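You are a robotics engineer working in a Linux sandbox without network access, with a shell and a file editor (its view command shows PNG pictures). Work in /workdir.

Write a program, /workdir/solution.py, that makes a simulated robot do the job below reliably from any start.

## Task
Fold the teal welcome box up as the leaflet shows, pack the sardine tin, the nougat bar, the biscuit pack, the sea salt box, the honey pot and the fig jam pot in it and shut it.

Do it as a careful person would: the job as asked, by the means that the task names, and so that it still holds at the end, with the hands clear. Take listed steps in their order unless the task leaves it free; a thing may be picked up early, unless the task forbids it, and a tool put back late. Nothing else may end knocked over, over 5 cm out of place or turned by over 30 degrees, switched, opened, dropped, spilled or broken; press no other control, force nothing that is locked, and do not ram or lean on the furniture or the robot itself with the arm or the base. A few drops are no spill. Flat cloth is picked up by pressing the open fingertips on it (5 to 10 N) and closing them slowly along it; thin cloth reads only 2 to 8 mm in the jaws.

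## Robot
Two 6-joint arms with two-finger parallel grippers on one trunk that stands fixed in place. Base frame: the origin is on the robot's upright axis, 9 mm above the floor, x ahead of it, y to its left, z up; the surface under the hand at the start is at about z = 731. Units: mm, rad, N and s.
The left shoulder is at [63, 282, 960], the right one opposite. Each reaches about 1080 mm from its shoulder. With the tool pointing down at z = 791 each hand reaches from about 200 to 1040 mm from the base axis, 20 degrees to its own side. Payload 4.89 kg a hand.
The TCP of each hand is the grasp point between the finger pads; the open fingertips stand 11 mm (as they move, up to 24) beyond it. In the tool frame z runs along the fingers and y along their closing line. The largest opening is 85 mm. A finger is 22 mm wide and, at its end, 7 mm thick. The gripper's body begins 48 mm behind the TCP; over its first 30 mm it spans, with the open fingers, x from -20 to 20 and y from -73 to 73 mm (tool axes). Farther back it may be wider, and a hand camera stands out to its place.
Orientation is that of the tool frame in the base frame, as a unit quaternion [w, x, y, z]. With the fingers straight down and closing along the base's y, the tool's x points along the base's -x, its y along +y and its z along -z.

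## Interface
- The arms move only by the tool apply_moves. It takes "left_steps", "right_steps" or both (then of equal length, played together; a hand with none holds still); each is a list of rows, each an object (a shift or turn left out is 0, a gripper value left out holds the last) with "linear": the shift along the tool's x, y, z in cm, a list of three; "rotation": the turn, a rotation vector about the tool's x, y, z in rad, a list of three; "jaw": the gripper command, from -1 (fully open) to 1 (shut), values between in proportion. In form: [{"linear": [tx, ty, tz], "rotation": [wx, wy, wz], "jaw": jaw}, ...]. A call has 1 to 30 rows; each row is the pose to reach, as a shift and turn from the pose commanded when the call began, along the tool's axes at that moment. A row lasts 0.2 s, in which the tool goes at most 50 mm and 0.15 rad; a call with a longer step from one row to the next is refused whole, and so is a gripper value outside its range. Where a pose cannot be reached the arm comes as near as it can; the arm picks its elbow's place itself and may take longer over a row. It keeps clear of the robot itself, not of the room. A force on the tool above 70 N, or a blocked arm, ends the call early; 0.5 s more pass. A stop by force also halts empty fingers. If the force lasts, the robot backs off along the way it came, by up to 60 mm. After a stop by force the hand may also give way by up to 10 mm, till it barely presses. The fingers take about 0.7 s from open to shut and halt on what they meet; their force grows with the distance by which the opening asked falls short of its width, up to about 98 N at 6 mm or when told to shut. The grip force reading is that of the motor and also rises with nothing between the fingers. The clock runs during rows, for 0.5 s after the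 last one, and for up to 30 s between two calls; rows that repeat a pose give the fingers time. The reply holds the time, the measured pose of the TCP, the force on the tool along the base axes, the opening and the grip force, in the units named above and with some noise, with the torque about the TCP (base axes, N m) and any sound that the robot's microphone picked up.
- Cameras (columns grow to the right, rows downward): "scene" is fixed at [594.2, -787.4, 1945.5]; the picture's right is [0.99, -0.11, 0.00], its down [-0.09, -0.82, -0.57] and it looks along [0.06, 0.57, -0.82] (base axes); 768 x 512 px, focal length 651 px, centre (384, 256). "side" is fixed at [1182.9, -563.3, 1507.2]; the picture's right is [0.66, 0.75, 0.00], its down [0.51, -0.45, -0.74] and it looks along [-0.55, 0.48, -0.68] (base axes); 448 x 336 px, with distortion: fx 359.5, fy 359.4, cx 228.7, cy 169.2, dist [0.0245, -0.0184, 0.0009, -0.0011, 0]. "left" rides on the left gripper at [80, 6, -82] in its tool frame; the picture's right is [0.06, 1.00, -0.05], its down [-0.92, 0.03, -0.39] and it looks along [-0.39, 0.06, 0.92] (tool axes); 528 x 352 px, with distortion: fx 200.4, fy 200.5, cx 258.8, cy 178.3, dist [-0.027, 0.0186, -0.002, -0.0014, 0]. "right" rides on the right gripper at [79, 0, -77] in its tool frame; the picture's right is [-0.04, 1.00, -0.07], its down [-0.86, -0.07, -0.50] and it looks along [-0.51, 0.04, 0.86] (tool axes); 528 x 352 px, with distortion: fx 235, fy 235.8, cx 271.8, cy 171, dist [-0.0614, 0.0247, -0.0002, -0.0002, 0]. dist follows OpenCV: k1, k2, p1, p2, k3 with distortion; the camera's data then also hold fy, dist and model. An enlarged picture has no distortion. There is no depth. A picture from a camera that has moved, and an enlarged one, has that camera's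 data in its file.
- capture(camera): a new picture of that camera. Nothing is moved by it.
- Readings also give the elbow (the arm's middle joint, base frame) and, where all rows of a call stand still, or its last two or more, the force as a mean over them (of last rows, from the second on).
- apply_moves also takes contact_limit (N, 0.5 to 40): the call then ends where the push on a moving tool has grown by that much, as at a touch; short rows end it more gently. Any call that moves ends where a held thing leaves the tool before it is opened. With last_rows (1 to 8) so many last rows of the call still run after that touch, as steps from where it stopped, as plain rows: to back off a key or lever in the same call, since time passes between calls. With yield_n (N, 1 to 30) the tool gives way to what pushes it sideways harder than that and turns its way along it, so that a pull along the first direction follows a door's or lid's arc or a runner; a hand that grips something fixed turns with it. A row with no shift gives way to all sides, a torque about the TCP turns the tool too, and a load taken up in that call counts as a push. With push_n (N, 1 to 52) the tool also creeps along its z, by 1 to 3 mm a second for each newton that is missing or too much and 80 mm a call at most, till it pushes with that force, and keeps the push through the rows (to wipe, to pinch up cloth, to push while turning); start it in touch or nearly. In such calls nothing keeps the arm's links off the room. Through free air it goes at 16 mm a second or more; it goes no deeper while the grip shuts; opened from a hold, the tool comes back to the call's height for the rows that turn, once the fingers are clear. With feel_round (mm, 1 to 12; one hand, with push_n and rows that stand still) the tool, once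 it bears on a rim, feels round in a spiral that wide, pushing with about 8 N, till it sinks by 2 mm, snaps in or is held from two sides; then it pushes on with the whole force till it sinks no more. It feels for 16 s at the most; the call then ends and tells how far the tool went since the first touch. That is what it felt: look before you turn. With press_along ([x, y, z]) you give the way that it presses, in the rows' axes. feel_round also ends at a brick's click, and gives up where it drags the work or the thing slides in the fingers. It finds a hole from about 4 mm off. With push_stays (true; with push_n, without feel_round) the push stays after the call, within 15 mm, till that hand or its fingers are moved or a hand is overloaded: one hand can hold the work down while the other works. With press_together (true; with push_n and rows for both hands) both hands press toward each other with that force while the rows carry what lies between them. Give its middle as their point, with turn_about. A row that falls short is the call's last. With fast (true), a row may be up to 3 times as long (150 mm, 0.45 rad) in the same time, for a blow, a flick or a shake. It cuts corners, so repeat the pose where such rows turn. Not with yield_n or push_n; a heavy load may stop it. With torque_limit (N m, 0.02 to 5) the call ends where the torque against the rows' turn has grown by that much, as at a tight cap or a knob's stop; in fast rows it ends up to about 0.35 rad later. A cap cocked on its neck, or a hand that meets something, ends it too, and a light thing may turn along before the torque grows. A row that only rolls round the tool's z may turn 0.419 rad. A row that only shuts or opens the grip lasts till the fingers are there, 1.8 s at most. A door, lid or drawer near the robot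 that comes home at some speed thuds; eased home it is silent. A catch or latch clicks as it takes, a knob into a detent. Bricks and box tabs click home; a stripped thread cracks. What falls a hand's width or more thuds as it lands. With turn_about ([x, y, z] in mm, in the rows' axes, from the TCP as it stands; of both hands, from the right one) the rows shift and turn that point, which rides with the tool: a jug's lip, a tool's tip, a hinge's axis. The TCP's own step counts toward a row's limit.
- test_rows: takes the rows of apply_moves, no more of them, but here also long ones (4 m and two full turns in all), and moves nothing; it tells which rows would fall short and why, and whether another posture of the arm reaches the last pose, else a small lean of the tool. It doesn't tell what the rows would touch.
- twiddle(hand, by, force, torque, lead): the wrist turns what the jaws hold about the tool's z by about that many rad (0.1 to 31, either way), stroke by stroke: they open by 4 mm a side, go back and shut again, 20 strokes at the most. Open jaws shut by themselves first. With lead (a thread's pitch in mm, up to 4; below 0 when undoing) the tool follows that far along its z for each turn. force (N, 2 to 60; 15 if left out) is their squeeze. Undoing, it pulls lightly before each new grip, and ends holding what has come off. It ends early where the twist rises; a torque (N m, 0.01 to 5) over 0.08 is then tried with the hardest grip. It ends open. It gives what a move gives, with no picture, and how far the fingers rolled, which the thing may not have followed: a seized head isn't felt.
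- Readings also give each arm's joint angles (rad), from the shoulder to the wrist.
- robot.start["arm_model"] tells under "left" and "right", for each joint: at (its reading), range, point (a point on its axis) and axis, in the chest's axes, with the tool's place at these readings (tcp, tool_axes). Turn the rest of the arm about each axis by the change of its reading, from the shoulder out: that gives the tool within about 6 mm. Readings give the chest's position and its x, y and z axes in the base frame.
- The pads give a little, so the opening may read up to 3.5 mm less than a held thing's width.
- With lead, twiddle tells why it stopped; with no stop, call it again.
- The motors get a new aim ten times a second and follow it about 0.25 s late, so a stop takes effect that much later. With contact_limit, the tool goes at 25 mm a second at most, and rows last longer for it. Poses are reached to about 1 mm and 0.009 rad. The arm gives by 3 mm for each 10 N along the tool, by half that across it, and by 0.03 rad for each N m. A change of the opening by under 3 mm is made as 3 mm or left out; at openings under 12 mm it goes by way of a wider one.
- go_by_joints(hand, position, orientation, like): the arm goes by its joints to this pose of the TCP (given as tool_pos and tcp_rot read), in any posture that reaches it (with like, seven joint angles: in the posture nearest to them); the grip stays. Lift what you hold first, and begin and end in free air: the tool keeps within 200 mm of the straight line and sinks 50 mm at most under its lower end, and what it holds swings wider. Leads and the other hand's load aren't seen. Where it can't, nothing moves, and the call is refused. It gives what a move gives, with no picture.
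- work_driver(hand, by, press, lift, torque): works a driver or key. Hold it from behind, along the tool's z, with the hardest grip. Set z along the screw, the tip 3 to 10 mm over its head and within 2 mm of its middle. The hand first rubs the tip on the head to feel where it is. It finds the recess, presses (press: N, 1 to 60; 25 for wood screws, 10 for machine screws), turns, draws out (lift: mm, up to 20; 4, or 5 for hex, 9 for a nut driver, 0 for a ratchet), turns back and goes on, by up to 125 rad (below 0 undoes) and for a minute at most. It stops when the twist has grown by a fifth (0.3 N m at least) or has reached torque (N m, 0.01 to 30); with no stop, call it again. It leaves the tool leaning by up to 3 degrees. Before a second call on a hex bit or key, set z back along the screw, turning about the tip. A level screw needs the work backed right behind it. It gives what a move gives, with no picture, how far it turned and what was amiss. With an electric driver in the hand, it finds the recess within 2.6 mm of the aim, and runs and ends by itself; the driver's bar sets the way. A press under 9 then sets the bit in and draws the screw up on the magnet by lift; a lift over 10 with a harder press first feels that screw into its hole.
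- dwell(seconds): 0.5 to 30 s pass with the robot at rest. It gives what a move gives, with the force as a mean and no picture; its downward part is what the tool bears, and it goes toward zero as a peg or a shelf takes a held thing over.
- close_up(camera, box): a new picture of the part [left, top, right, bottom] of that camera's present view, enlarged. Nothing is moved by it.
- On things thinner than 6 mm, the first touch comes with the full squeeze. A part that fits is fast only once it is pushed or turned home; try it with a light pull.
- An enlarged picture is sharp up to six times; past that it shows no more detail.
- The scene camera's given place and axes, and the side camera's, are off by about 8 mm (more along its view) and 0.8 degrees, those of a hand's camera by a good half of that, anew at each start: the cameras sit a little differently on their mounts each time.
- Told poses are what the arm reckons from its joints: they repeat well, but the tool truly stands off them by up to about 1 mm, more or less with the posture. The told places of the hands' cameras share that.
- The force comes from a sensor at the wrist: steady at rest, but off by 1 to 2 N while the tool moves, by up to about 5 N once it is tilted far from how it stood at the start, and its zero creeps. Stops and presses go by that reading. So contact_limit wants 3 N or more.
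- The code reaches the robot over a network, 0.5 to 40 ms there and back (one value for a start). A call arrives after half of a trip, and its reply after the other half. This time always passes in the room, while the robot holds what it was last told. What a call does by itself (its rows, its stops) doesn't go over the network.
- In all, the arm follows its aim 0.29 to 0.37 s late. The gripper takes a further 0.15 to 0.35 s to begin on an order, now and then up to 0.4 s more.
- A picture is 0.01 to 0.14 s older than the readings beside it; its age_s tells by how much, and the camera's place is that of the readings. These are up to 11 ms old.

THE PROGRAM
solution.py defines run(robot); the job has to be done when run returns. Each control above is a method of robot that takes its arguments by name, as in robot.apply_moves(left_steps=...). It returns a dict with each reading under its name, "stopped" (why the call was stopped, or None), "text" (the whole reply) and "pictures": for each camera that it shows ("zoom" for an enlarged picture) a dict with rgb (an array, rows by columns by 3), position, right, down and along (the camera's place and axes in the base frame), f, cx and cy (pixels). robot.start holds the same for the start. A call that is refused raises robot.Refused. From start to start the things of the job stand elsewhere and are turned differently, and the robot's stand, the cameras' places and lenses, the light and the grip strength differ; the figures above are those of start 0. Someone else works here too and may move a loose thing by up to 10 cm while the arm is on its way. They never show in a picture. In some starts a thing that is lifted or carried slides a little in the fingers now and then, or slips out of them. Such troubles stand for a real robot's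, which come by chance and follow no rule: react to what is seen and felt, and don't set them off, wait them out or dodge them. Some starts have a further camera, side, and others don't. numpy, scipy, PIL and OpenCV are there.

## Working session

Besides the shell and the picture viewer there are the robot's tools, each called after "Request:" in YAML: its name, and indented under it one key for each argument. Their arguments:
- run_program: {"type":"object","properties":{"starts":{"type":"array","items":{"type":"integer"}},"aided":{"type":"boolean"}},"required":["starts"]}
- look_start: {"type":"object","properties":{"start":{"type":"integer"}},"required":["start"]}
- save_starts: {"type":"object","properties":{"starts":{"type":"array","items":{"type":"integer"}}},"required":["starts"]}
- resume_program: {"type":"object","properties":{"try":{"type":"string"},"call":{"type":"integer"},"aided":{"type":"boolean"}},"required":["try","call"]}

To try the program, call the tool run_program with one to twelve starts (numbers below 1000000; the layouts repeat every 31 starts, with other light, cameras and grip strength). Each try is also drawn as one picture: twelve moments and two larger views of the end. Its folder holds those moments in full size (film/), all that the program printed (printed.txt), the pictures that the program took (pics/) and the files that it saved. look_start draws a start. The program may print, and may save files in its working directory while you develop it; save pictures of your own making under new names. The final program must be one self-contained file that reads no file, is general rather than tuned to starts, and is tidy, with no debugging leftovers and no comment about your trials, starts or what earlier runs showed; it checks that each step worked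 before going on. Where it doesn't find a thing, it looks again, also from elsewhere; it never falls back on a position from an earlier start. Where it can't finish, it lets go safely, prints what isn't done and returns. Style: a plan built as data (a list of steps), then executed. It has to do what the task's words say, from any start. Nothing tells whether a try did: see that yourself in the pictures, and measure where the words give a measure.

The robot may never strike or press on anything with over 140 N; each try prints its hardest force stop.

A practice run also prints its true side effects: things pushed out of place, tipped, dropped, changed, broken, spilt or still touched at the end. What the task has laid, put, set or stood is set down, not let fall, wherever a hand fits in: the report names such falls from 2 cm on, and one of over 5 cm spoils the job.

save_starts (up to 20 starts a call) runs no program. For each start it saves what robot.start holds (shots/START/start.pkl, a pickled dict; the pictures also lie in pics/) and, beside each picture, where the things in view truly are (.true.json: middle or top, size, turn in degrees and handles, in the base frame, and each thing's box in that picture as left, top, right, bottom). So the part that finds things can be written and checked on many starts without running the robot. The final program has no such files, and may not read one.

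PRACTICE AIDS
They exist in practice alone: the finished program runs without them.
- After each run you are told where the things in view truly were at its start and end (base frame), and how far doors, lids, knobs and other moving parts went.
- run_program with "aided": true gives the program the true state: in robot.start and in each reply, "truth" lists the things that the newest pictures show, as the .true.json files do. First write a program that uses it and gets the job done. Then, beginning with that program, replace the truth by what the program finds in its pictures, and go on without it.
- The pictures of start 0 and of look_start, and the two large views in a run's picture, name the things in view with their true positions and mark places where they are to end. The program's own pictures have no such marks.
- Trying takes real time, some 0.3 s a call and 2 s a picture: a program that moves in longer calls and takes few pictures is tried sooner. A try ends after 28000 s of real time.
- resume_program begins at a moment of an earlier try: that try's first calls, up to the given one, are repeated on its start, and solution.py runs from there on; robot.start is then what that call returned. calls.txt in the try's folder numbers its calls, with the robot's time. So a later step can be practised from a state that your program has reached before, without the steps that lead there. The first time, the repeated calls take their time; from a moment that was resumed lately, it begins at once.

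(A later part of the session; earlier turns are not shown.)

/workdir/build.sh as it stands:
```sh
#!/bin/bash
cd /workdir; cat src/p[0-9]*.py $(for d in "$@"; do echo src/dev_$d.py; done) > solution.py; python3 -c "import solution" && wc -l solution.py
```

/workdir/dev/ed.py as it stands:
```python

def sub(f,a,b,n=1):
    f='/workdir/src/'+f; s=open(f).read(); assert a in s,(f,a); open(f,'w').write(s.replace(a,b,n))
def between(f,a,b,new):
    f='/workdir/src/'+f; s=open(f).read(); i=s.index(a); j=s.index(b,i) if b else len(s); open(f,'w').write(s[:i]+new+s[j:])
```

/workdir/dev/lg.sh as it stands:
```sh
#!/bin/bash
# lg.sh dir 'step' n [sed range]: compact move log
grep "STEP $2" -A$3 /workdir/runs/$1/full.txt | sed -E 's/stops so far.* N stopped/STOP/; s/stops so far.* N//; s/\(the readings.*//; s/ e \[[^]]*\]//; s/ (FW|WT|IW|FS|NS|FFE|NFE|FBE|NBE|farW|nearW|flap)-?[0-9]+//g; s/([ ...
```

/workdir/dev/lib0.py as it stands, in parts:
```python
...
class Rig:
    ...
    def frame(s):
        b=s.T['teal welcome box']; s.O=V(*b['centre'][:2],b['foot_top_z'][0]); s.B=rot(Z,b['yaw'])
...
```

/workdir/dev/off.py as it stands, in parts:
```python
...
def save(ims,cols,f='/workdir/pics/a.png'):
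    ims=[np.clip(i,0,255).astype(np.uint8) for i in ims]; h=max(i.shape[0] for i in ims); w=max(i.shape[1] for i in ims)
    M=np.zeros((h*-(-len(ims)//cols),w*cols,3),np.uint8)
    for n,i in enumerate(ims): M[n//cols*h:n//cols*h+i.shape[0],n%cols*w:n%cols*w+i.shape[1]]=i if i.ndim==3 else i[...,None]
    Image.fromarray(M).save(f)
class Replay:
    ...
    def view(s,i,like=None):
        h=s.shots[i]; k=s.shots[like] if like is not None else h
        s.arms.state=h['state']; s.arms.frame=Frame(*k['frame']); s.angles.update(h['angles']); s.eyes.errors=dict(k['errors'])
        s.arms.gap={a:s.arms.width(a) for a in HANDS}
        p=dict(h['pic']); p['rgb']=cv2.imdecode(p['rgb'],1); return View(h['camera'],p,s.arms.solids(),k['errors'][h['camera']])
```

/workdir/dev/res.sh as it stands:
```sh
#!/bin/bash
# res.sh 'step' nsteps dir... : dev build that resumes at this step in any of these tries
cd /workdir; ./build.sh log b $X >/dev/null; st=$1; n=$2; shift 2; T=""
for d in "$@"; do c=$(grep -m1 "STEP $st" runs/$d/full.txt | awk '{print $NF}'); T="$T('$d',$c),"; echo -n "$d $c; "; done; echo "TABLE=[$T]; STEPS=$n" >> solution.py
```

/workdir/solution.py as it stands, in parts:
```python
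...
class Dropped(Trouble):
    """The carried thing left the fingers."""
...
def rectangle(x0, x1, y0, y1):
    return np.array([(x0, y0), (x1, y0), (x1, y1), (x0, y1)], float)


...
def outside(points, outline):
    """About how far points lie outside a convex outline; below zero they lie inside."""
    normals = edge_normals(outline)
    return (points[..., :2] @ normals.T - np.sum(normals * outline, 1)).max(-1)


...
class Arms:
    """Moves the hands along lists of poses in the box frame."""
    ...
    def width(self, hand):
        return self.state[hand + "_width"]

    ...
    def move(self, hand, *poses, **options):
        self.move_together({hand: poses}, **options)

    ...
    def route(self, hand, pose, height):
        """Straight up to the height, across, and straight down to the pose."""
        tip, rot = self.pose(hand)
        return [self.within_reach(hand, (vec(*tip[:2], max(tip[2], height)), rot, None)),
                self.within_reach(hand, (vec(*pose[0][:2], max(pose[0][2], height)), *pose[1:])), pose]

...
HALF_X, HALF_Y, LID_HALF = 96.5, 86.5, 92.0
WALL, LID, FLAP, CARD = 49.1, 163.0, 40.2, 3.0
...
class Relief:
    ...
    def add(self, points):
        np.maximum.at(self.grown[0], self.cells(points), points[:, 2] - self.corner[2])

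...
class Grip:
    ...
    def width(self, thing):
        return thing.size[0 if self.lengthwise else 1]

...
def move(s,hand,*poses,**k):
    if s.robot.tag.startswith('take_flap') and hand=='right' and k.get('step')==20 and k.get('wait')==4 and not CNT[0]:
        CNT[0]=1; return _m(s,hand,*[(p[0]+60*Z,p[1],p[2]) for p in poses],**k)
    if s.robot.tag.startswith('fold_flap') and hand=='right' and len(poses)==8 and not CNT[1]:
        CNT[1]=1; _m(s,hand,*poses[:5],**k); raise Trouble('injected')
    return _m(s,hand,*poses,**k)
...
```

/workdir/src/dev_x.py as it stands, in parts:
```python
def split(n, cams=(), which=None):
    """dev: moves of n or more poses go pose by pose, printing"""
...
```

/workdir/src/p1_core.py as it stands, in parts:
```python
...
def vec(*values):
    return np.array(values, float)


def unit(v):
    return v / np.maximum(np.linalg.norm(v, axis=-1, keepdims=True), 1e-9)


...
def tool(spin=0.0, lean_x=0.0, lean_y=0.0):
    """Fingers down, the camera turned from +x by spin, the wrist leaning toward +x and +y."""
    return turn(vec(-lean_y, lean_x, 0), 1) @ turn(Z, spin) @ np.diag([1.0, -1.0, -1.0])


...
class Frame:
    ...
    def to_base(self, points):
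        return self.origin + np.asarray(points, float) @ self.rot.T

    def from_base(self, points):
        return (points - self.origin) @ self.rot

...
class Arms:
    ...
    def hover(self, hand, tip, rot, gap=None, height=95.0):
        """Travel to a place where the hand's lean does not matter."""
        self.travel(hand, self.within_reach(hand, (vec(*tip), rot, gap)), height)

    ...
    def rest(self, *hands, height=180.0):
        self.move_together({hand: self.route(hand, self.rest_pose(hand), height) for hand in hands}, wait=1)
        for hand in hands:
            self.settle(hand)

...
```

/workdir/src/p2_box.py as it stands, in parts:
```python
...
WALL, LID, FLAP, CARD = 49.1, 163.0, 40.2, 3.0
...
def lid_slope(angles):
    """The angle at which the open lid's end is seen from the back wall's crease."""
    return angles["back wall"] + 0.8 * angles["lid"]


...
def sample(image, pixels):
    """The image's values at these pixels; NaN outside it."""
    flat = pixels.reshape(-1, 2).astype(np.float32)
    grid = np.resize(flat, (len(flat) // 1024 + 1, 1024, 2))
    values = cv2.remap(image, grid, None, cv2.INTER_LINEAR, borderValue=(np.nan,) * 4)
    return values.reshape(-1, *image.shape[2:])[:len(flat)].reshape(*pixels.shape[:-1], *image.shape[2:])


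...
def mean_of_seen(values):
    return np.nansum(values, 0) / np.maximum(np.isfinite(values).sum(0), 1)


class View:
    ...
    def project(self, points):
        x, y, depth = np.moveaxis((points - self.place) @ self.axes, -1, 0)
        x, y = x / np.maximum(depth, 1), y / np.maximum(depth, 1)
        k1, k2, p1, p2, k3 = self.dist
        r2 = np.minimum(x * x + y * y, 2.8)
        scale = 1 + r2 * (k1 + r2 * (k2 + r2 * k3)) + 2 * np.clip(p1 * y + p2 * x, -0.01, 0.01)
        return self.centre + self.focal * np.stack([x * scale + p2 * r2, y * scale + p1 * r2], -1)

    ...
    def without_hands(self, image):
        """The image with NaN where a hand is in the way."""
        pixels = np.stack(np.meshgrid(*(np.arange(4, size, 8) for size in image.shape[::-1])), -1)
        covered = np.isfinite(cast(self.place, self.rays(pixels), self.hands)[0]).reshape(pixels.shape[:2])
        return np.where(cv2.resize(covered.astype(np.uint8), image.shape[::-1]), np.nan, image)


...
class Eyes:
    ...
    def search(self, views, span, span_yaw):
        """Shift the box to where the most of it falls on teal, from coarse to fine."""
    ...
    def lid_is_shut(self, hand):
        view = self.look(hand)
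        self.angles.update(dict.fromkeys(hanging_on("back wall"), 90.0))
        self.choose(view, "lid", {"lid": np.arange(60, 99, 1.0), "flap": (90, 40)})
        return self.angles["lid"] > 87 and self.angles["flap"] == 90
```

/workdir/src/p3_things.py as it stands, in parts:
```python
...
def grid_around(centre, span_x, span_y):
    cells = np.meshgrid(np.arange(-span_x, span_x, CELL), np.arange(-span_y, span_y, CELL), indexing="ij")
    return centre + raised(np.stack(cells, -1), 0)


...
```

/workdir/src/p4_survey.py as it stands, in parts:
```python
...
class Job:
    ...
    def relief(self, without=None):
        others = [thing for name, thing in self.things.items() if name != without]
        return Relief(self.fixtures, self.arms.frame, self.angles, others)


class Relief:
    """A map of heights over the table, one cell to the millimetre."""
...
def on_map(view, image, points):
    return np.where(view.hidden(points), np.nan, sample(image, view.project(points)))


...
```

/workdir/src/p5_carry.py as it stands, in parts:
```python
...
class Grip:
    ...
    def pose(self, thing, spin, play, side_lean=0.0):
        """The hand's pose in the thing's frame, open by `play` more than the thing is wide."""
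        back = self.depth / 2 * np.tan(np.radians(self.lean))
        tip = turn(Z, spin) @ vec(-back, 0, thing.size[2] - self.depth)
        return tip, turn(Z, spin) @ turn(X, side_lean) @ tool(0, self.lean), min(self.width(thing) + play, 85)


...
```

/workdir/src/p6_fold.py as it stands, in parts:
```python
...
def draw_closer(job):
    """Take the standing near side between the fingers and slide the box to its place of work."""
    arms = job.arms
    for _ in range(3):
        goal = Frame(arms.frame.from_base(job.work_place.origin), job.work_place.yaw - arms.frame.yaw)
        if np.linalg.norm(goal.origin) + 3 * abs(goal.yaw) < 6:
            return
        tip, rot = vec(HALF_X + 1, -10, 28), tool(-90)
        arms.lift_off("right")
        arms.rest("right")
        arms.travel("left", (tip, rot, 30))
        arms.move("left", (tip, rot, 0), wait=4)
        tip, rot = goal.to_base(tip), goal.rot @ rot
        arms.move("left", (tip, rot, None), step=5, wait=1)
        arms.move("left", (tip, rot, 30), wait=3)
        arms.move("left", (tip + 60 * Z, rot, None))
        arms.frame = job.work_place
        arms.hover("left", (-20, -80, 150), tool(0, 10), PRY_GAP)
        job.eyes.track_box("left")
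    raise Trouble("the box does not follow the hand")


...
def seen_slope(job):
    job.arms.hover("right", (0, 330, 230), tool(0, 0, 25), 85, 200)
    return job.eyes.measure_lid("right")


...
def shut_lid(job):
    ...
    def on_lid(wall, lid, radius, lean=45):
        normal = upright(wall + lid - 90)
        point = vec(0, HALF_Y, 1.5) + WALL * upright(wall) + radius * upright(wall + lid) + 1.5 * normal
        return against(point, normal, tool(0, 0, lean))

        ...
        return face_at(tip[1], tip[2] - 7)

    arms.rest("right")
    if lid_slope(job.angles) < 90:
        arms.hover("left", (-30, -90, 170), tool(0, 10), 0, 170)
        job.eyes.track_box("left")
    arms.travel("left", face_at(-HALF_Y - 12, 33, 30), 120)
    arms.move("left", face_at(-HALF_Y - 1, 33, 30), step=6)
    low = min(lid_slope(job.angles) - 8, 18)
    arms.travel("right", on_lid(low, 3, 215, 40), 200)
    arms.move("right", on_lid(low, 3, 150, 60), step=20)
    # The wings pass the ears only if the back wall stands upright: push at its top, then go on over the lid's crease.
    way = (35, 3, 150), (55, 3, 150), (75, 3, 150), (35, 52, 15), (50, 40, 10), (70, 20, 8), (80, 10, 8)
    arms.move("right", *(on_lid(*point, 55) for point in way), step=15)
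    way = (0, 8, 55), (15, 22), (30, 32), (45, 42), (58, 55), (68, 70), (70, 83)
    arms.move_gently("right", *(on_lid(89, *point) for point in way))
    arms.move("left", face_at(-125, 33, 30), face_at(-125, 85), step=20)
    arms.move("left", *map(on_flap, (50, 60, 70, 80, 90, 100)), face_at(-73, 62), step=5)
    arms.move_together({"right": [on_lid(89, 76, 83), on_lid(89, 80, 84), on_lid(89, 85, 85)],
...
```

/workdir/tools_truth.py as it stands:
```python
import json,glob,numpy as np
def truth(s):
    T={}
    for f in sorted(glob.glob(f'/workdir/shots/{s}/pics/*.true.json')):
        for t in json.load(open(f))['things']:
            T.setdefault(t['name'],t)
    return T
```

```bash
cd /workdir && d=$(ls -t runs | head -1); dev/lg.sh $d take_flap 60
```

```text
STEP take_flap after call 245
 c246 l [0 -49 69] F [-0 -0 0] w0.0/77 lid25
 c248 l [-0 -39 16] F [-0 -0 0] w0.0/76 lid25
 c249 l [-0 -39 5] F [0 -0 9] w0.0/86 lid24
 c250 l [-1 -39 5] F [0 -1 19] w0.0/87 lid24
 c252 r [1 106 189] F [-0 -0 -0] w11.8/0 lid23
 c253 r [2 109 280] F [-0 -0 -1] w0.0/77
 c254 l [-0 -41 94] F [-0 -0 -0] w0.0/76
 c255 r [-0 330 229] F [0 -2 -0] w84.7/0
 c257 r [-30 169 151] F [-0 -0 -0] w26.3/0 lid8
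 c258 l [-0 -49 70] F [-0 -0 0] w0.0/76 lid8
 c260 l [-0 -39 16] F [-1 -0 0] w0.0/77 lid8
 c261 l [-0 -39 5] F [1 0 10] w0.0/87 lid8
 c262 l [-0 -39 5] F [13 -5 48] w0.0/86 lid8
 c263 l [-0 -39 5] F [1 -0 50] w0.0/87 lid8
 c265 r [0 212 213] F [0 -1 -0] w85.1/0
 c266 r [-0 219 135] F [0 -2 1] w35.9/0 lid9
 c267 r [-0 230 121] F [1 -2 0] w3.0/91 lid4
 c269 r [-0 95 206] F [0 3 -11] w3.0/91 lid-2
 c270 r [-0 100 204] F [-0 -0 -10] w3.0/90 lid3
 c271 r [-0 101 201] F [1 0 -10] w3.0/91 lid3
 c272 r [-1 100 198] F [1 1 -10] w3.0/91 lid3
 c273 r [-1 100 194] F [0 1 -10] w3.0/92 lid3
 c274 r [-0 100 192] F [2 1 -10] w3.0/91 lid3
 c275 r [-1 100 190] F [1 2 -7] w3.0/91 lid3
 c276 r [-1 111 186] F [-0 -2 -4] w3.0/90 lid24
 c277 l [1 -41 77] F [-0 -0 0] w0.0/76 lid25
 c278 l [0 -49 69] F [-0 -0 0] w0.0/76 lid25
 c280 l [0 -39 16] F [0 -0 0] w0.0/77 lid26
 c281 l [-0 -39 5] F [1 0 9] w0.0/87 lid26
 c282 l [-0 -39 5] F [4 -1 19] w0.0/87 lid25
 c283 l [-0 -39 5] F [2 -1 20] w0.0/87 lid25
 c285 r [-0 107 184] F [2 -0 -1] w11.8/1 lid23
 c286 r [-1 110 219] F [-1 -0 -1] w3.0/91 lid18
c245 take_flap BW=16/? lid=25/? | lid18 e-0,-1,0
STEP fold_flap after call 287
 c288 r [-1 254 137] F [-1 -1 -1] w3.0/90 lid8
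 c289 l [0 -39 94] F [-0 0 0] w0.0/77 lid9
 c290 l [-0 -39 16] F [0 -0 0] w0.0/77 lid9
 c291 l [-0 -39 5] F [1 -1 11] w0.0/87 lid9
 c292 l [-0 -39 5] F [5 -3 20] w0.0/87 lid9
 c293 l [-0 -39 5] F [-1 1 18] w0.0/87 lid9
 c294 r [-0 279 74] F [0 6 -1] w3.0/91 lid18
 c295 r [-0 266 121] F [-0 -3 -1] w3.0/91 lid9
 c296 r [-1 268 121] F [0 -0 -0] w50.3/0 lid9
 c297 r [-0 265 177] F [-0 0 -1] w50.3/0
 c298 r [20 249 230] F [-0 -0 -1] w85.1/0
 c301 l [0 -41 93] F [-0 -0 -0] w0.0/76
c287 fold_flap BW=22/? lid=5/? flap=58/58 | e-1,0,0
 c303 l [109 -542 349] F [-0 -0 0] w0.0/76 BW18 lid9
 c303 r [113 257 349] F [-0 -0 -0] w0.0/77 BW18 lid9
```

```bash
cd /workdir && for f in runs/0[4-8]*/full.txt; do awk -v f=$f '/^STEP/{s=$2" "$3" "$4} /held thing/ && (s ~ /pack|make_room/) {print f, s, $0}' $f; done | sed -E 's/runs.//; s/.full.txt//; s/ F \[[^]]*\]//; s/(w[0-9.]+\/[0-9]+).*stopped in (row [0-9]+).*/\1 \2/' | tr -s ' ' | cut -c1-150; ls -d runs/0[5-8]*/ | wc -l
```

```text
043_start10 pack fig jam c372 t717 r [ 27.4 435. 38.6] e [0. 0.3 0.2] w42.5 stopped in row 2 (right hand): the held thing left the tool; the commanded
045_start13 pack fig jam c339 t658 l [ 13.3 -328.7 43.6] e [-0.6 -0.1 -0.1] w40.8 stopped in row 2 (left hand): the held thing left the tool; the comm
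056_start24 pack nougat bar c326 t646 r [ 77.4 388.8 19.2] e [ 0.4 0.1 -9.4] w22.4/2 row 2
066_start8 pack honey pot c519 t888 l [ -4.7 -333.6 38.5] e [-0.6 -0.4 0.5] w38.4/0 row 3
071_start58 make_room after call c60 t113 l [ 41.8 -259.8 18.5] e [ 0.3 -0.8 -4.2] w44.6/3 row 2
071_start58 pack fig jam c641 t1083 r [-33.6 437. 25.4] e [ 0.7 -0.5 -6.7] w41.8/6 row 2
071_start58 pack fig jam c678 t1136 r [-40.2 444.2 28.1] e [-0.2 0. -4. ] w40.7/3 row 2
071_start58 pack fig jam c717 t1192 r [-54.3 444.7 27.6] e [ 0.8 0.1 -4.5] w41.8/2 row 2
073_start62 pack fig jam c476 t873 r [ 46.5 419.4 138.9] e [ 43.5 398.4 58.1] w36.8/0 row 5
073_start69 pack honey pot c461 t841 r [ -5.4 448.6 32.1] e [-0.2 -0.1 0.3] w48.4/0 row 3
078_start102 pack fig jam c440 t778 l [ 120.5 -388. 36.6] e [ 0.8 0.3 -0.4] w39.5/4 row 3
109
```

```bash
cd /workdir; grep -B12 'c440 ' runs/078_start102/full.txt | sed -E 's/(w[0-9.]+\/[0-9]+).*/\1/' | tr -s ' '; cat > dev/t35.py <<'E'
exec(open('/workdir/dev/off.py').read())
import re
for a in sys.argv[1:]:
    d=a.split('/')[-1]; R=Replay(d); S=R.shots; L=open(f'/workdir/runs/{d}/full.txt').read().split('STEP ')
    for name in ('honey pot','fig jam pot'):
        blk=[b for b in L if b.startswith('pack '+name)]
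        idx=[i for i,h in enumerate(S) if h['tag']=='pack '+name]
        if not blk or len(idx)<3: continue
        h=S[idx[1]]; R.view(idx[1]); hand=h['camera']
        if hand=='scene': continue
        rot=R.arms.pose(hand)[1]; T=h['T'][name]
        rows=[(np.array(m[1].split(),float),float(m[2]),float(m[3]),'held thing' in l) for l in blk[0].splitlines() if (m:=re.search(r' %s \[([^]]*)\].* w([0-9.]+)/([0-9]+)'%hand[0],l))]
        k=next((k for k,r in enumerate(rows) if r[2]>8 and r[1]>20),None)
        if k is None: continue
        tip=rows[k][0]; c=R.arms.frame.from_base(vec(*T['centre'][:2],T['foot_top_z'][1])); ax=unit(rot[:,0]*(1,1,0))
        print(d,name[:3],'lean %3.0f depth %4.1f along %5.1f across %4.1f size %s w %.1f grip %2.0f %s'%(np.degrees(np.arcsin(-rot[2,0])),c[2]-tip[2],(c-tip)@ax,(c-tip)@rot[:,1],T['size'][0],rows[k][1],rows[k][2],'SLIP' if any(r[3] for r in rows) else ''))
E
python3 dev/t35.py runs/073_* runs/078_*
```

```text
 c425 t756 l [ 119.7 -388.3 22.9] e [ 0. 0. -0.1] F [ 1.8 -0.5 0.6] w49.3/0
 c426 t758 l [ 119.5 -388.4 23.1] e [-0.2 -0.1 0.1] F [1.8 0.2 0.6] w44.5/0
 c427 t759 l [ 119.7 -388.4 22.4] e [ 0. -0.1 -0.5] F [1.6 0.5 0.7] w48.4/0
 c428 t760 l [ 119.6 -388.1 22.7] e [ 0. 0.2 -0.3] F [1.5 0. 0.3] w43.1/0
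 c429 t762 l [ 119.6 -388.4 22.5] e [-0.1 -0.1 -0.5] F [1.7 0.1 0.4] w47.3/0
 c430 t763 l [ 119.6 -388.3 23. ] e [-0.1 0. 0. ] F [1.3 0.2 0. ] w42.3/0
 c431 t764 l [ 119.6 -388.3 23.5] e [-0.1 0. 0.5] F [ 1.6 0.1 -0.1] w46.5/0
 c432 t766 l [ 119.6 -388.3 22.9] e [-0.1 0. -0.1] F [1.4 0. 0.1] w41.2/0
 c433 t767 l [ 119.6 -388.3 23.4] e [-0.1 0. 0.4] F [1.5 0. 0. ] w45.1/0
 c434 t769 l [ 119.6 -388.3 22.7] e [-0.1 0. -0.2] F [ 1.6 -0. -0.2] w40.3/1
 c435 t770 l [ 119.6 -388.3 23.2] e [-0.1 0. 0.2] F [ 1.2 -0.1 0.1] w43.1/0
 c439 t777 l [ 119.3 -388.4 23.2] e [-0.3 -0.1 0.2] F [1.3 0.5 0.3] w40.3/45
 c440 t778 l [ 120.5 -388. 36.6] e [ 0.8 0.3 -0.4] F [ 1.2 0.2 -0.6] w39.5/4
073_start58 hon lean   0 depth 18.0 along  -0.7 across  0.3 size 42.0 w 41.0 grip 21 
073_start58 fig lean   0 depth 12.7 along   0.2 across  0.6 size 42.0 w 41.8 grip 21 
073_start61 hon lean  12 depth 18.0 along   0.8 across  0.5 size 43.0 w 41.9 grip 18 
073_start61 fig lean  -0 depth  9.4 along  -0.3 across -0.6 size 43.0 w 42.5 grip 16 
073_start62 hon lean   0 depth 19.2 along  -0.1 across  0.3 size 40.0 w 39.2 grip 13 
073_start62 fig lean  -0 depth 13.3 along  -0.2 across  0.4 size 40.0 w 39.7 grip 23 SLIP
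073_start65 hon lean  -0 depth 21.0 along   0.9 across  0.2 size 39.0 w 38.9 grip 18 
073_start65 fig lean   0 depth 12.1 along   1.0 across  0.9 size 39.0 w 39.1 grip 18 
073_start67 hon lean  12 depth 22.2 along   2.1 across  0.5 size 42.0 w 41.3 grip 17 
073_start67 fig lean   0 depth 12.5 along   0.3 across -0.7 size 42.0 w 41.3 grip 28 
073_start68 hon lean   0 depth 18.7 along   0.1 across -1.2 size 43.0 w 42.8 grip 18 
073_start68 fig lean  -0 depth 12.5 along   0.3 across  0.2 size 43.0 w 42.8 grip 19 
073_start69 hon lean   6 depth 20.9 along   2.4 across  2.4 size 41.0 w 40.3 grip 41 SLIP
073_start69 fig lean   0 depth 21.7 along  -0.1 across  0.7 size 41.0 w 40.0 grip 20 
073_start73 hon lean   0 depth 18.5 along  -1.6 across -1.0 size 44.0 w 43.6 grip 16 
073_start73 fig lean  -0 depth 13.3 along  -0.9 across  0.8 size 44.0 w 43.6 grip 16 
073_start74 hon lean   0 depth 19.2 along   0.2 across -1.3 size 42.0 w 41.9 grip 20 
073_start74 fig lean   6 depth 10.4 along   1.6 across  0.3 size 42.0 w 41.9 grip 20 
078_start102 hon lean  -0 depth 20.9 along   1.4 across  0.6 size 41.0 w 40.3 grip 18 
078_start102 fig lean   0 depth 15.6 along   1.9 across  0.3 size 41.0 w 40.3 grip 45 SLIP
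078_start109 hon lean  -0 depth 18.2 along   0.2 across  0.2 size 40.0 w 40.0 grip 13 
078_start109 fig lean  -0 depth 12.9 along  -0.7 across -0.3 size 40.0 w 40.0 grip 24 
```

```bash
cd /workdir && cat > dev/inj.py <<'E'
_t=Arms.travel; DONE=set()
def travel(s,hand,pose,height=95.0,**k):
    name=s.robot.tag[5:]
    if k.get('carrying') and name in SHARE and name not in DONE:
        DONE.add(name); a,b,c=s.route(hand,pose,height); f=SHARE[name]
        s.move(hand,a,(a[0]*(1-f)+b[0]*f,b[1],None),**k); s.move(hand,(a[0]*(1-f)+b[0]*f,b[1],s.width(hand)+10),wait=3); raise Dropped('injected')
    return _t(s,hand,pose,height,**k)
Arms.travel=travel
E
dev/res.sh 'pack sardine tin' 0 078_start109; echo "SHARE={'sardine tin':0.55,'nougat bar':0.55,'sea salt box':0.7,'fig jam pot':0.75}" >> solution.py; cat dev/inj.py >> solution.py
```

```text
078_start109 264; 
```

Request:
resume_program:
  try: "078_start109"
  call: 264
  aided: true

```text
start 109: the program ran to its end; ended at 582 s after 44 calls; force stops 0; side effects: welcome sardines was dropped, not set down; sardine tin was let fall 16 cm into its place; picture: runs/084_start109/film.png
truly, at the start (base frame, mm): teal welcome box middle [736.0, -135.0, 736.0], turned 176.0 degrees; sardine tin middle [601.0, -516.0, 746.0], turned -57.0 degrees; teal welcome box inside top [736.0, -136.0, 738.0], turned 176.0 degrees; nougat bar middle [803.0, 115.0, 747.0], turned -80.0 degrees; biscuit pack middle [680.0, 99.0, 750.0], turned -136.0 degrees; sea salt box middle [625.0, -715.0, 751.0], turned 103.0 degrees; honey pot middle [674.0, 240.0, 752.0], turned -146.0 degrees; fig jam pot middle [797.0, -654.0, 752.0], turned -18.0 degrees; teal welcome box right front ear middle [624.0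, -14.0, 736.0], turned to -0.0 degrees (shut 90.0, open 0.0); teal welcome box lid flap middle [713.0, -453.0, 736.0], turned to 0.0 degrees (shut 90.0, open 0.0); teal welcome box right lid wing middle [609.0, -346.0, 736.0], turned to 0.0 degrees (shut 90.0, open 0.0); teal welcome box lid middle [720.0, -351.0, 736.0], turned to 0.0 degrees (shut 90.0, open 0.0); teal welcome box inner wall middle [749.0, 31.0, 736.0], turned to -0.0 degrees (shut 90.0, open 0.0); teal welcome box wall top middle [747.0, 4.0, 736.0], turned to -0.0 degrees (shut 90.0, open 0.0); teal welcome box front wall middle [745.0, -24.0, 736.0], turned to -0.0 degrees (shut 90.0, open 0.0); teal welcome box right side middle [616.0, -126.0, 736.0], turned to 0.0 degrees (shut 90.0, open 0.0)
truly, at the end (base frame, mm): teal welcome box middle [713.0, -144.0, 758.0], turned -180.0 degrees; sardine tin middle [686.0, -272.0, 750.0], turned 3.0 degrees; teal welcome box inside top [713.0, -146.0, 759.0], turned -180.0 degrees; nougat bar middle [803.0, 115.0, 747.0], turned -80.0 degrees; biscuit pack middle [665.0, 128.0, 750.0], turned -161.0 degrees; sea salt box middle [625.0, -715.0, 751.0], turned 103.0 degrees; honey pot middle [674.0, 240.0, 752.0], turned -146.0 degrees; fig jam pot middle [797.0, -654.0, 752.0], turned -18.0 degrees; teal welcome box right lid wing middle [620.0, -359.0, 765.0], turned to 88.2 degrees (shut 90.0, open 0.0); teal welcome box lid flap middle [713.0, -448.0, 773.0], turned to 56.8 degrees (shut 90.0, open 0.0); teal welcome box lid middle [713.0, -358.0, 745.0], turned to 6.5 degrees (shut 90.0, open 0.0); teal welcome box right back ear middle [643.0, -234.0, 760.0], turned to 82.9 degrees (shut 90.0, open 0.0); teal welcome box left lid wing middle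 [805.0, -359.0, 765.0], turned to 88.7 degrees (shut 90.0, open 0.0); teal welcome box right side middle [616.0, -150.0, 782.0], turned to 88.7 degrees (shut 90.0, open 0.0); teal welcome box back wall middle [713.0, -253.0, 736.0], turned to 14.5 degrees (shut 90.0, open 0.0); teal welcome box left back ear middle [782.0, -234.0, 761.0], turned to 83.9 degrees (shut 90.0, open 0.0)
truly, parts that move: teal welcome box right front ear turns from 90 (shut) to 0 (open) degrees: -0 at the start, -0 to 89.6 on the way, 89.6 at the end; teal welcome box lid flap turns from 90 (shut) to 0 (open) degrees: 0 at the start, -0.3 to 115.8 on the way, 56.8 at the end; teal welcome box right lid wing turns from 90 (shut) to 0 (open) degrees: 0 at the start, 0 to 88.4 on the way, 88.2 at the end; teal welcome box lid turns from 90 (shut) to 0 (open) degrees: 0 at the start, 0 to 25.2 on the way, 6.5 at the end; teal welcome box inner wall turns from 90 (shut) to 0 (open) degrees: -0 at the start, -0 to 98.2 on the way, 98.2 at the end; teal welcome box wall top turns from 90 (shut) to 0 (open) degrees: -0 at the start, -0 to 80.9 on the way, 80.9 at the end; teal welcome box front wall turns from 90 (shut) to 0 (open) degrees: -0 at the start, -0 to 89.5 on the way, 89.5 at the end; teal welcome box right side turns from 90 (shut) to 0 (open) degrees: 0 at the start, 0 to 88.7 on the way, 88.7 at the end
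Trying again: injected.
Trying again: there is no way to move the sardine tin.
Trying again: there is no way to move the sardine tin.
Stopped: there is no way to move the sardine tin. Not done: pack the sardine tin; pack the nougat bar; pack the biscuit pack; pack the sea salt box; pack the honey pot; pack the fig jam pot; shut the lid; leave the box clear of the table's edge.
```

```bash
cd /workdir && d=$(ls -t runs | head -1); echo $d; grep '^c' runs/$d/full.txt
```

```text
084_start109
c264 t577 pack sardine tin  | [ 27 131   4] y3 t3 e-0,-3,0
```

```bash
cd /workdir && python3 - <<'E'
exec(open('/workdir/dev/ed.py').read())
sub('p4_survey.py','''        return Relief(self.fixtures, self.arms.frame, self.angles, others)
''','''        places = self.arms.frame.from_base(np.array([thing.frame.origin for thing in self.things.values()]))
        weighed_down = outside(places, rectangle(-LID_HALF, LID_HALF, HALF_Y, HALF_Y + LID)).min() < 0
        flat = {"back wall": 0.0, "lid": 0.0} if weighed_down else {}
        return Relief(self.fixtures, self.arms.frame, {**self.angles, **flat}, others)
''')
E
grep -n "relief()" src/*.py; dev/res.sh 'pack sardine tin' 0 078_start109; echo "SHARE={'sardine tin':0.55,'nougat bar':0.55,'sea salt box':0.7,'fig jam pot':0.75}" >> solution.py; cat dev/inj.py >> solution.py
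```

```text
src/p4_survey.py:154:    relief = job.relief()
src/p5_carry.py:111:        fly(job, grip.hand, arms.within_reach(grip.hand, lifted(pose_at(thing), 55, gap)), job.relief())
078_start109 264; 
```

```bash
cd /workdir && python3 - <<'E'
exec(open('/workdir/dev/ed.py').read())
s=open('/workdir/src/p4_survey.py').read()
a=s.index('        places = self.arms.frame.from_base(np.array'); b=s.index('        return Relief(self.fixtures, self.arms.frame, {**')
s=s[:a]+'''        places = [self.arms.frame.from_base(thing.frame.origin) for thing in self.things.values()]
        weighed_down = any(outside(place, rectangle(-LID_HALF, LID_HALF, HALF_Y, 300)) < 0 for place in places)
        flat = {"back wall": 0.0, "lid": 0.0} if weighed_down and not self.carrier else {}
'''+s[b:]
open('/workdir/src/p4_survey.py','w').write(s)
E
dev/res.sh 'pack sardine tin' 0 078_start109; echo "SHARE={'sardine tin':0.55,'nougat bar':0.55,'sea salt box':0.7,'fig jam pot':0.75}" >> solution.py; cat dev/inj.py >> solution.py
```

```text
078_start109 264; 
```

Request:
resume_program:
  try: "078_start109"
  call: 264
  aided: true

```text
start 109: the program ran to its end; ended at 1286 s after 475 calls; force stops 0; side effects: none; picture: runs/085_start109/film.png
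truly, at the start (base frame, mm): teal welcome box middle [736.0, -135.0, 736.0], turned 176.0 degrees; sardine tin middle [601.0, -516.0, 746.0], turned -57.0 degrees; teal welcome box inside top [736.0, -136.0, 738.0], turned 176.0 degrees; nougat bar middle [803.0, 115.0, 747.0], turned -80.0 degrees; biscuit pack middle [680.0, 99.0, 750.0], turned -136.0 degrees; sea salt box middle [625.0, -715.0, 751.0], turned 103.0 degrees; honey pot middle [674.0, 240.0, 752.0], turned -146.0 degrees; fig jam pot middle [797.0, -654.0, 752.0], turned -18.0 degrees; teal welcome box right front ear middle [624.0, -14.0, 736.0], turned to -0.0 degrees (shut 90.0, open 0.0); teal welcome box lid flap middle [713.0, -453.0, 736.0], turned to 0.0 degrees (shut 90.0, open 0.0); teal welcome box right lid wing middle [609.0, -346.0, 736.0], turned to 0.0 degrees (shut 90.0, open 0.0); teal welcome box lid middle [720.0, -351.0, 736.0], turned to 0.0 degrees (shut 90.0, open 0.0); teal welcome box inner wall middle [749.0, 31.0, 736.0], turned to -0.0 degrees (shut 90.0, open 0.0); teal welcome box wall top middle [747.0, 4.0, 736.0], turned to -0.0 degrees (shut 90.0, open 0.0); teal welcome box front wall middle [745.0, -24.0, 736.0], turned to -0.0 degrees (shut 90.0, open 0.0); teal welcome box right side middle [616.0, -126.0, 736.0], turned to 0.0 degrees (shut 90.0, open 0.0)
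truly, at the end (base frame, mm): teal welcome box middle [712.0, -141.0, 736.0], turned -180.0 degrees; sardine tin middle [753.0, -110.0, 749.0], turned 0.0 degrees; teal welcome box inside top [712.0, -143.0, 738.0], turned -180.0 degrees; nougat bar middle [726.0, -209.0, 753.0], turned 180.0 degrees; biscuit pack middle [661.0, -108.0, 753.0], turned -179.0 degrees; sea salt box middle [657.0, -177.0, 754.0], turned 90.0 degrees; honey pot middle [767.0, -163.0, 755.0], turned -106.0 degrees; fig jam pot middle [709.0, -165.0, 755.0], turned -38.0 degrees; teal welcome box right lid wing middle [620.0, -359.0, 767.0], turned to 88.2 degrees (shut 90.0, open 0.0); teal welcome box lid flap middle [713.0, -448.0, 775.0], turned to 56.2 degrees (shut 90.0, open 0.0); teal welcome box lid middle [713.0, -358.0, 747.0], turned to 5.9 degrees (shut 90.0, open 0.0); teal welcome box right back ear middle [643.0, -228.0, 761.0], turned to 82.9 degrees (shut 90.0, open 0.0); teal welcome box left lid wing middle [805.0, -359.0, 767.0], turned to 88.7 degrees (shut 90.0, open 0.0); teal welcome box back wall middle [713.0, -253.0, 737.0], turned to 1.2 degrees (shut 90.0, open 0.0); teal welcome box left back ear middle [782.0, -227.0, 761.0], turned to 83.9 degrees (shut 90.0, open 0.0); teal welcome box right side middle [615.0, -141.0, 761.0], turned to 88.8 degrees (shut 90.0, open 0.0)
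truly, parts that move: teal welcome box right front ear turns from 90 (shut) to 0 (open) degrees: -0 at the start, -0 to 89.6 on the way, 89.6 at the end; teal welcome box lid flap turns from 90 (shut) to 0 (open) degrees: 0 at the start, 0 to 57.8 on the way, 56.2 at the end; teal welcome box right lid wing turns from 90 (shut) to 0 (open) degrees: 0 at the start, 0 to 88.2 on the way, 88.2 at the end; teal welcome box lid turns from 90 (shut) to 0 (open) degrees: 0 at the start, 0 to 10.2 on the way, 5.9 at the end; teal welcome box inner wall turns from 90 (shut) to 0 (open) degrees: -0 at the start, -0 to 98.2 on the way, 98.1 at the end; teal welcome box wall top turns from 90 (shut) to 0 (open) degrees: -0 at the start, -0 to 80.9 on the way, 80.9 at the end; teal welcome box front wall turns from 90 (shut) to 0 (open) degrees: -0 at the start, -0 to 89.5 on the way, 89.5 at the end; teal welcome box right side turns from 90 (shut) to 0 (open) degrees: 0 at the start, 0 to 88.8 on the way, 88.8 at the end
Trying again: injected.
Trying again: injected.
Trying again: injected.
Trying again: injected.
Trying again: the lid does not stay shut.
The box is folded, packed and shut.
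```

```bash
cd /workdir && d=$(ls -t runs | head -1); echo $d; grep '^c' runs/$d/full.txt
```

```text
085_start109
c264 t606 pack sardine tin  | [-41 -31   4] y0 t0 e1,-1,0
c328 t809 pack nougat bar  | [-13  64   4] y0 t90 e-0,1,0
c456 t885 pack biscuit pack  | [ 50 -34   4] y0 t0 e1,-1,0
c506 t1006 pack sea salt box  | [56 38  4] y0 t0 e1,0,0
c585 t1065 pack honey pot  | [-55  22   4] y-16 t0 e1,0,0
c619 t1181 pack fig jam pot  | [ 3 24  4] y-38 t0 e-0,0,0
c694 t1282 shut_lid  lid=86/? flap=90/? lid=94/? flap=90/? | FW90 WT81 IW98 FS89 FBE84 NS89 NFE90 NBE83 e-2,-2,-0
c737 t1282 push_back   | FW90 WT81 IW98 FS89 FBE84 NS89 NFE90 NBE83 e-2,-2,-0
```

```bash
cd /workdir && cat > dev/t36.py <<'E'
exec(open('/workdir/dev/off.py').read())
ims=[]
for a in sys.argv[1:]:
    d=a.split('/')[-1]; R=Replay(d); idx=[i for i,h in enumerate(R.shots) if h['tag'].startswith('shut_lid') and h['camera']=='left']
    if len(idx)<2: continue
    v=R.view(idx[-1]); top=R.arms.frame.to_base(grid_around((WALL+CARD)*Z,80,70))
    print(d,'%.2f'%np.nanmean(on_map(v,v.teal,top)),end='; ')
    if len(ims)<3: ims.append(v.rgb)
save(ims,3)
E
python3 dev/t36.py runs/085_* runs/078_* runs/073_* runs/068_*
```

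```text
085_start109 0.33; 078_start102 0.90; 078_start109 0.91; 073_start58 0.91; 073_start61 0.93; 073_start62 0.88; 073_start65 0.88; 073_start67 0.85; 073_start68 0.89; 073_start69 0.89; 073_start73 0.86; 073_start74 0.89; 068_start35 0.86; 068_start37 0.87; 068_start38 0.88; 068_start46 0.86; 068_start48 0.80; 068_start49 0.92; 068_start5 0.96; 068_start51 0.87; 068_start52 0.89; 068_start54 0.88; 068_start56 0.83; 068_start57 0.87; 
```

View /workdir/pics/a.png

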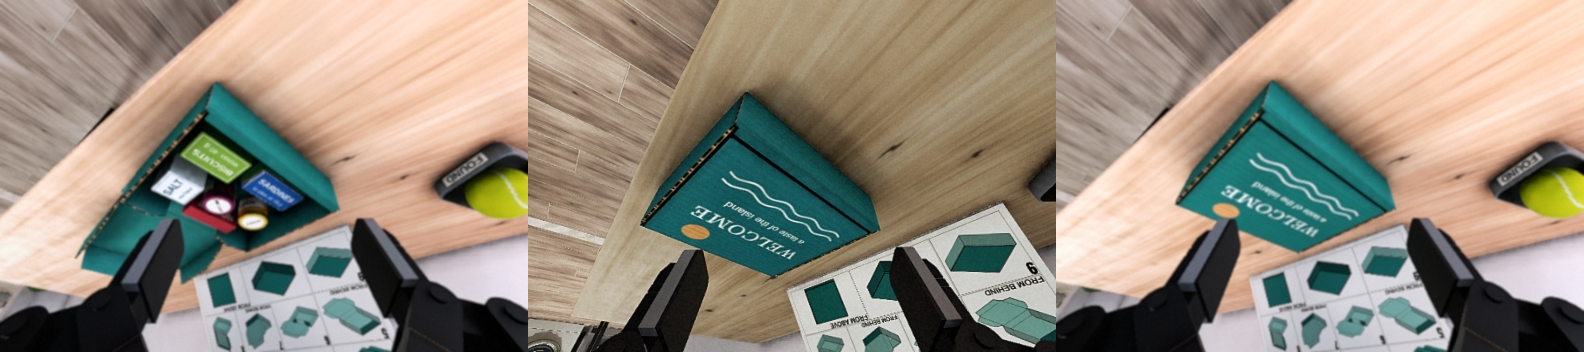

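```bash
cd /workdir && python3 - <<'E'
exec(open('/workdir/dev/ed.py').read())
sub('p2_box.py','''        return self.angles["lid"] > 87 and self.angles["flap"] == 90''','''        top = view.project(self.arms.frame.to_base(grid_around((WALL + CARD) * Z, 80, 70)))
        covered = mean_of_seen(sample(view.without_hands(view.teal), top).ravel()) > 0.62
        return covered and self.angles["lid"] > 87 and self.angles["flap"] == 90''')
sub('p6_fold.py','''    arms.rest("right")
    if lid_slope(job.angles) < 90:
        arms.hover("left", (-30, -90, 170), tool(0, 10), 0, 170)''','''    wide_open = lid_slope(job.angles) < 90
    job.angles["flap"] = 58.0
    low = np.clip(seen_slope(job) - 8, 2, 18)
    if wide_open:
        arms.hover("left", (-30, -90, 170), tool(0, 10), 0, 170)''')
sub('p6_fold.py','''    low = min(lid_slope(job.angles) - 8, 18)
''','')
sub('p6_fold.py','''    arms.move("right", on_lid(low, 3, 150, 60), step=20)''','''    arms.move("right", on_lid(low, 3, 170, 50), on_lid(max(low, 14), 3, 150, 60), step=20)''')
E
dev/res.sh 'shut_lid' 0 085_start109; head -3 runs/085_start109/calls.txt; tail -1 runs/085_start109/calls.txt
```

```text
085_start109 694; 1 2.9 s apply_moves
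2 2.9 s capture
3 2.9 s capture
739 1286.1 s apply_moves
```

```bash
cd /workdir && cat build.sh && cat dev/res.sh && ls runs | tail -12 && tail -30 solution.py
```

```text
#!/bin/bash
cd /workdir; cat src/p[0-9]*.py $(for d in "$@"; do echo src/dev_$d.py; done) > solution.py; python3 -c "import solution" && wc -l solution.py
#!/bin/bash
# res.sh 'step' nsteps dir... : dev build that resumes at this step in any of these tries
cd /workdir; ./build.sh log b $X >/dev/null; st=$1; n=$2; shift 2; T=""
for d in "$@"; do c=$(grep -m1 "STEP $st" runs/$d/full.txt | awk '{print $NF}'); T="$T('$d',$c),"; echo -n "$d $c; "; done; echo "TABLE=[$T]; STEPS=$n" >> solution.py
077_start109
077_start110
077_start111
078_start102
078_start109
079_start109
080_start109
081_start109
082_start109
083_start109
084_start109
085_start109
            L.capture('scene'); extra = ''
            if action is pack:
                t, b = L.T[arguments[0]], L.T['teal welcome box']; extra = '%s y%.0f t%.0f' % (job.arms.frame.from_base(vec(*t['centre'][:2], t['foot_top_z'][0])).round().astype(int), wrap(t['yaw'] - b['yaw'], 90), t['tilt'])
            line = 'c%d t%.0f %s %s | %s %s' % (n0, L.last['t'], L.tag.replace('fold_ear ', '').replace('fold_side ', '').replace('fold_wing ', ''), ' '.join(L.out), extra or state(L), L.err()); say(line)
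def Job(robot):
    j = robot.job = _Job(robot)
    if RESUME:
        d = pickle.load(open('/workdir/runs/%s/st%d.pkl' % RESUME, 'rb')); j.angles.update(d['job'].pop('angles')); j.__dict__.update(d['job']); j.arms.__dict__.update(d['arms']); j.arms.frame = Frame(*d['frame']); j.work_place = d['wp'] and Frame(*d['wp']); j.eyes.errors = d['errors']
        j.fixtures = np.kron(d['fixtures'], np.ones((6, 6), np.float32)); j.things = {n: replace(THINGS[n], size=t[0], frame=Frame(*t[1:])) for n, t in d['things'].items()}; robot.T = d['T']; robot.n = RESUME[1]
        while PLAN[0][2].__name__ + ' ' + ' '.join(map(str, PLAN[0][3:4])) != d['tag']: PLAN.pop(0)
        if STEPS: del PLAN[STEPS:]
    return j
def run(robot):
    if RESUME and 'arm_model' not in robot.start: robot.start['arm_model'] = pickle.load(open('/workdir/shots/0/start.pkl', 'rb'))['arm_model']
    L = Log(robot)
    try: _run(L)
    except Exception: print('\n'.join(l[:130] for l in traceback.format_exc().splitlines() if '^^' not in l)[-600:])
    L.dump()
RESUME = None; STEPS = 0
def auto_resume(robot, table):
    """dev: pick the resume point by the robot's time"""
    global RESUME
    def at(d, c): return [float(l.split()[1]) for l in open('/workdir/runs/%s/calls.txt' % d) if l.split()[0] == str(c)][0]
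    RESUME = min(table, key=lambda x: abs(at(*x) - robot.start['t']))
_run2 = run
def run(robot):
    if TABLE: auto_resume(robot, TABLE)
    _run2(robot)
TABLE = None
TABLE=[('085_start109',694),]; STEPS=0
```

Request:
resume_program:
  try: "085_start109"
  call: 694
  aided: true

```text
start 109: the program ran to its end; ended at 1241 s after 26 calls; force stops 0; side effects: none; picture: runs/086_start109/film.png
truly, at the start (base frame, mm): teal welcome box middle [736.0, -135.0, 736.0], turned 176.0 degrees; sardine tin middle [601.0, -516.0, 746.0], turned -57.0 degrees; teal welcome box inside top [736.0, -136.0, 738.0], turned 176.0 degrees; nougat bar middle [803.0, 115.0, 747.0], turned -80.0 degrees; biscuit pack middle [680.0, 99.0, 750.0], turned -136.0 degrees; sea salt box middle [625.0, -715.0, 751.0], turned 103.0 degrees; honey pot middle [674.0, 240.0, 752.0], turned -146.0 degrees; fig jam pot middle [797.0, -654.0, 752.0], turned -18.0 degrees; teal welcome box right front ear middle [624.0, -14.0, 736.0], turned to -0.0 degrees (shut 90.0, open 0.0); teal welcome box lid flap middle [713.0, -453.0, 736.0], turned to 0.0 degrees (shut 90.0, open 0.0); teal welcome box right lid wing middle [609.0, -346.0, 736.0], turned to 0.0 degrees (shut 90.0, open 0.0); teal welcome box lid middle [720.0, -351.0, 736.0], turned to 0.0 degrees (shut 90.0, open 0.0); teal welcome box inner wall middle [749.0, 31.0, 736.0], turned to -0.0 degrees (shut 90.0, open 0.0); teal welcome box wall top middle [747.0, 4.0, 736.0], turned to -0.0 degrees (shut 90.0, open 0.0); teal welcome box front wall middle [745.0, -24.0, 736.0], turned to -0.0 degrees (shut 90.0, open 0.0); teal welcome box right side middle [616.0, -126.0, 736.0], turned to 0.0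 degrees (shut 90.0, open 0.0)
truly, at the end (base frame, mm): teal welcome box middle [713.0, -139.0, 736.0], turned 180.0 degrees; sardine tin middle [753.0, -108.0, 749.0], turned 0.0 degrees; teal welcome box inside top [713.0, -141.0, 738.0], turned 180.0 degrees; nougat bar middle [726.0, -207.0, 753.0], turned 180.0 degrees; biscuit pack middle [662.0, -106.0, 753.0], turned -180.0 degrees; sea salt box middle [657.0, -175.0, 754.0], turned 90.0 degrees; fig jam pot middle [709.0, -164.0, 755.0], turned -38.0 degrees; teal welcome box right back ear middle [643.0, -222.0, 761.0], turned to 89.5 degrees (shut 90.0, open 0.0); teal welcome box back wall middle [713.0, -227.0, 761.0], turned to 87.4 degrees (shut 90.0, open 0.0); teal welcome box lid middle [713.0, -146.0, 785.0], turned to 92.5 degrees (shut 90.0, open 0.0); teal welcome box right lid wing middle [620.0, -143.0, 766.0], turned to 88.2 degrees (shut 90.0, open 0.0); teal welcome box left back ear middle [782.0, -222.0, 761.0], turned to 89.5 degrees (shut 90.0, open 0.0); teal welcome box right side middle [616.0, -139.0, 761.0], turned to 89.2 degrees (shut 90.0, open 0.0)
truly, parts that move: teal welcome box right front ear turns from 90 (shut) to 0 (open) degrees: -0 at the start, -0 to 89.6 on the way, 89.6 at the end; teal welcome box lid flap turns from 90 (shut) to 0 (open) degrees: 0 at the start, 0 to 98.1 on the way, 87.2 at the end; teal welcome box right lid wing turns from 90 (shut) to 0 (open) degrees: 0 at the start, 0 to 88.2 on the way, 88.2 at the end; teal welcome box lid turns from 90 (shut) to 0 (open) degrees: 0 at the start, 0 to 92.5 on the way, 92.5 at the end; teal welcome box inner wall turns from 90 (shut) to 0 (open) degrees: -0 at the start, -0 to 98.2 on the way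, 98.1 at the end; teal welcome box wall top turns from 90 (shut) to 0 (open) degrees: -0 at the start, -0 to 81 on the way, 81 at the end; teal welcome box front wall turns from 90 (shut) to 0 (open) degrees: -0 at the start, -0 to 89.5 on the way, 89.5 at the end; teal welcome box right side turns from 90 (shut) to 0 (open) degrees: 0 at the start, 0 to 89.2 on the way, 89.2 at the end
The box is folded, packed and shut.
```

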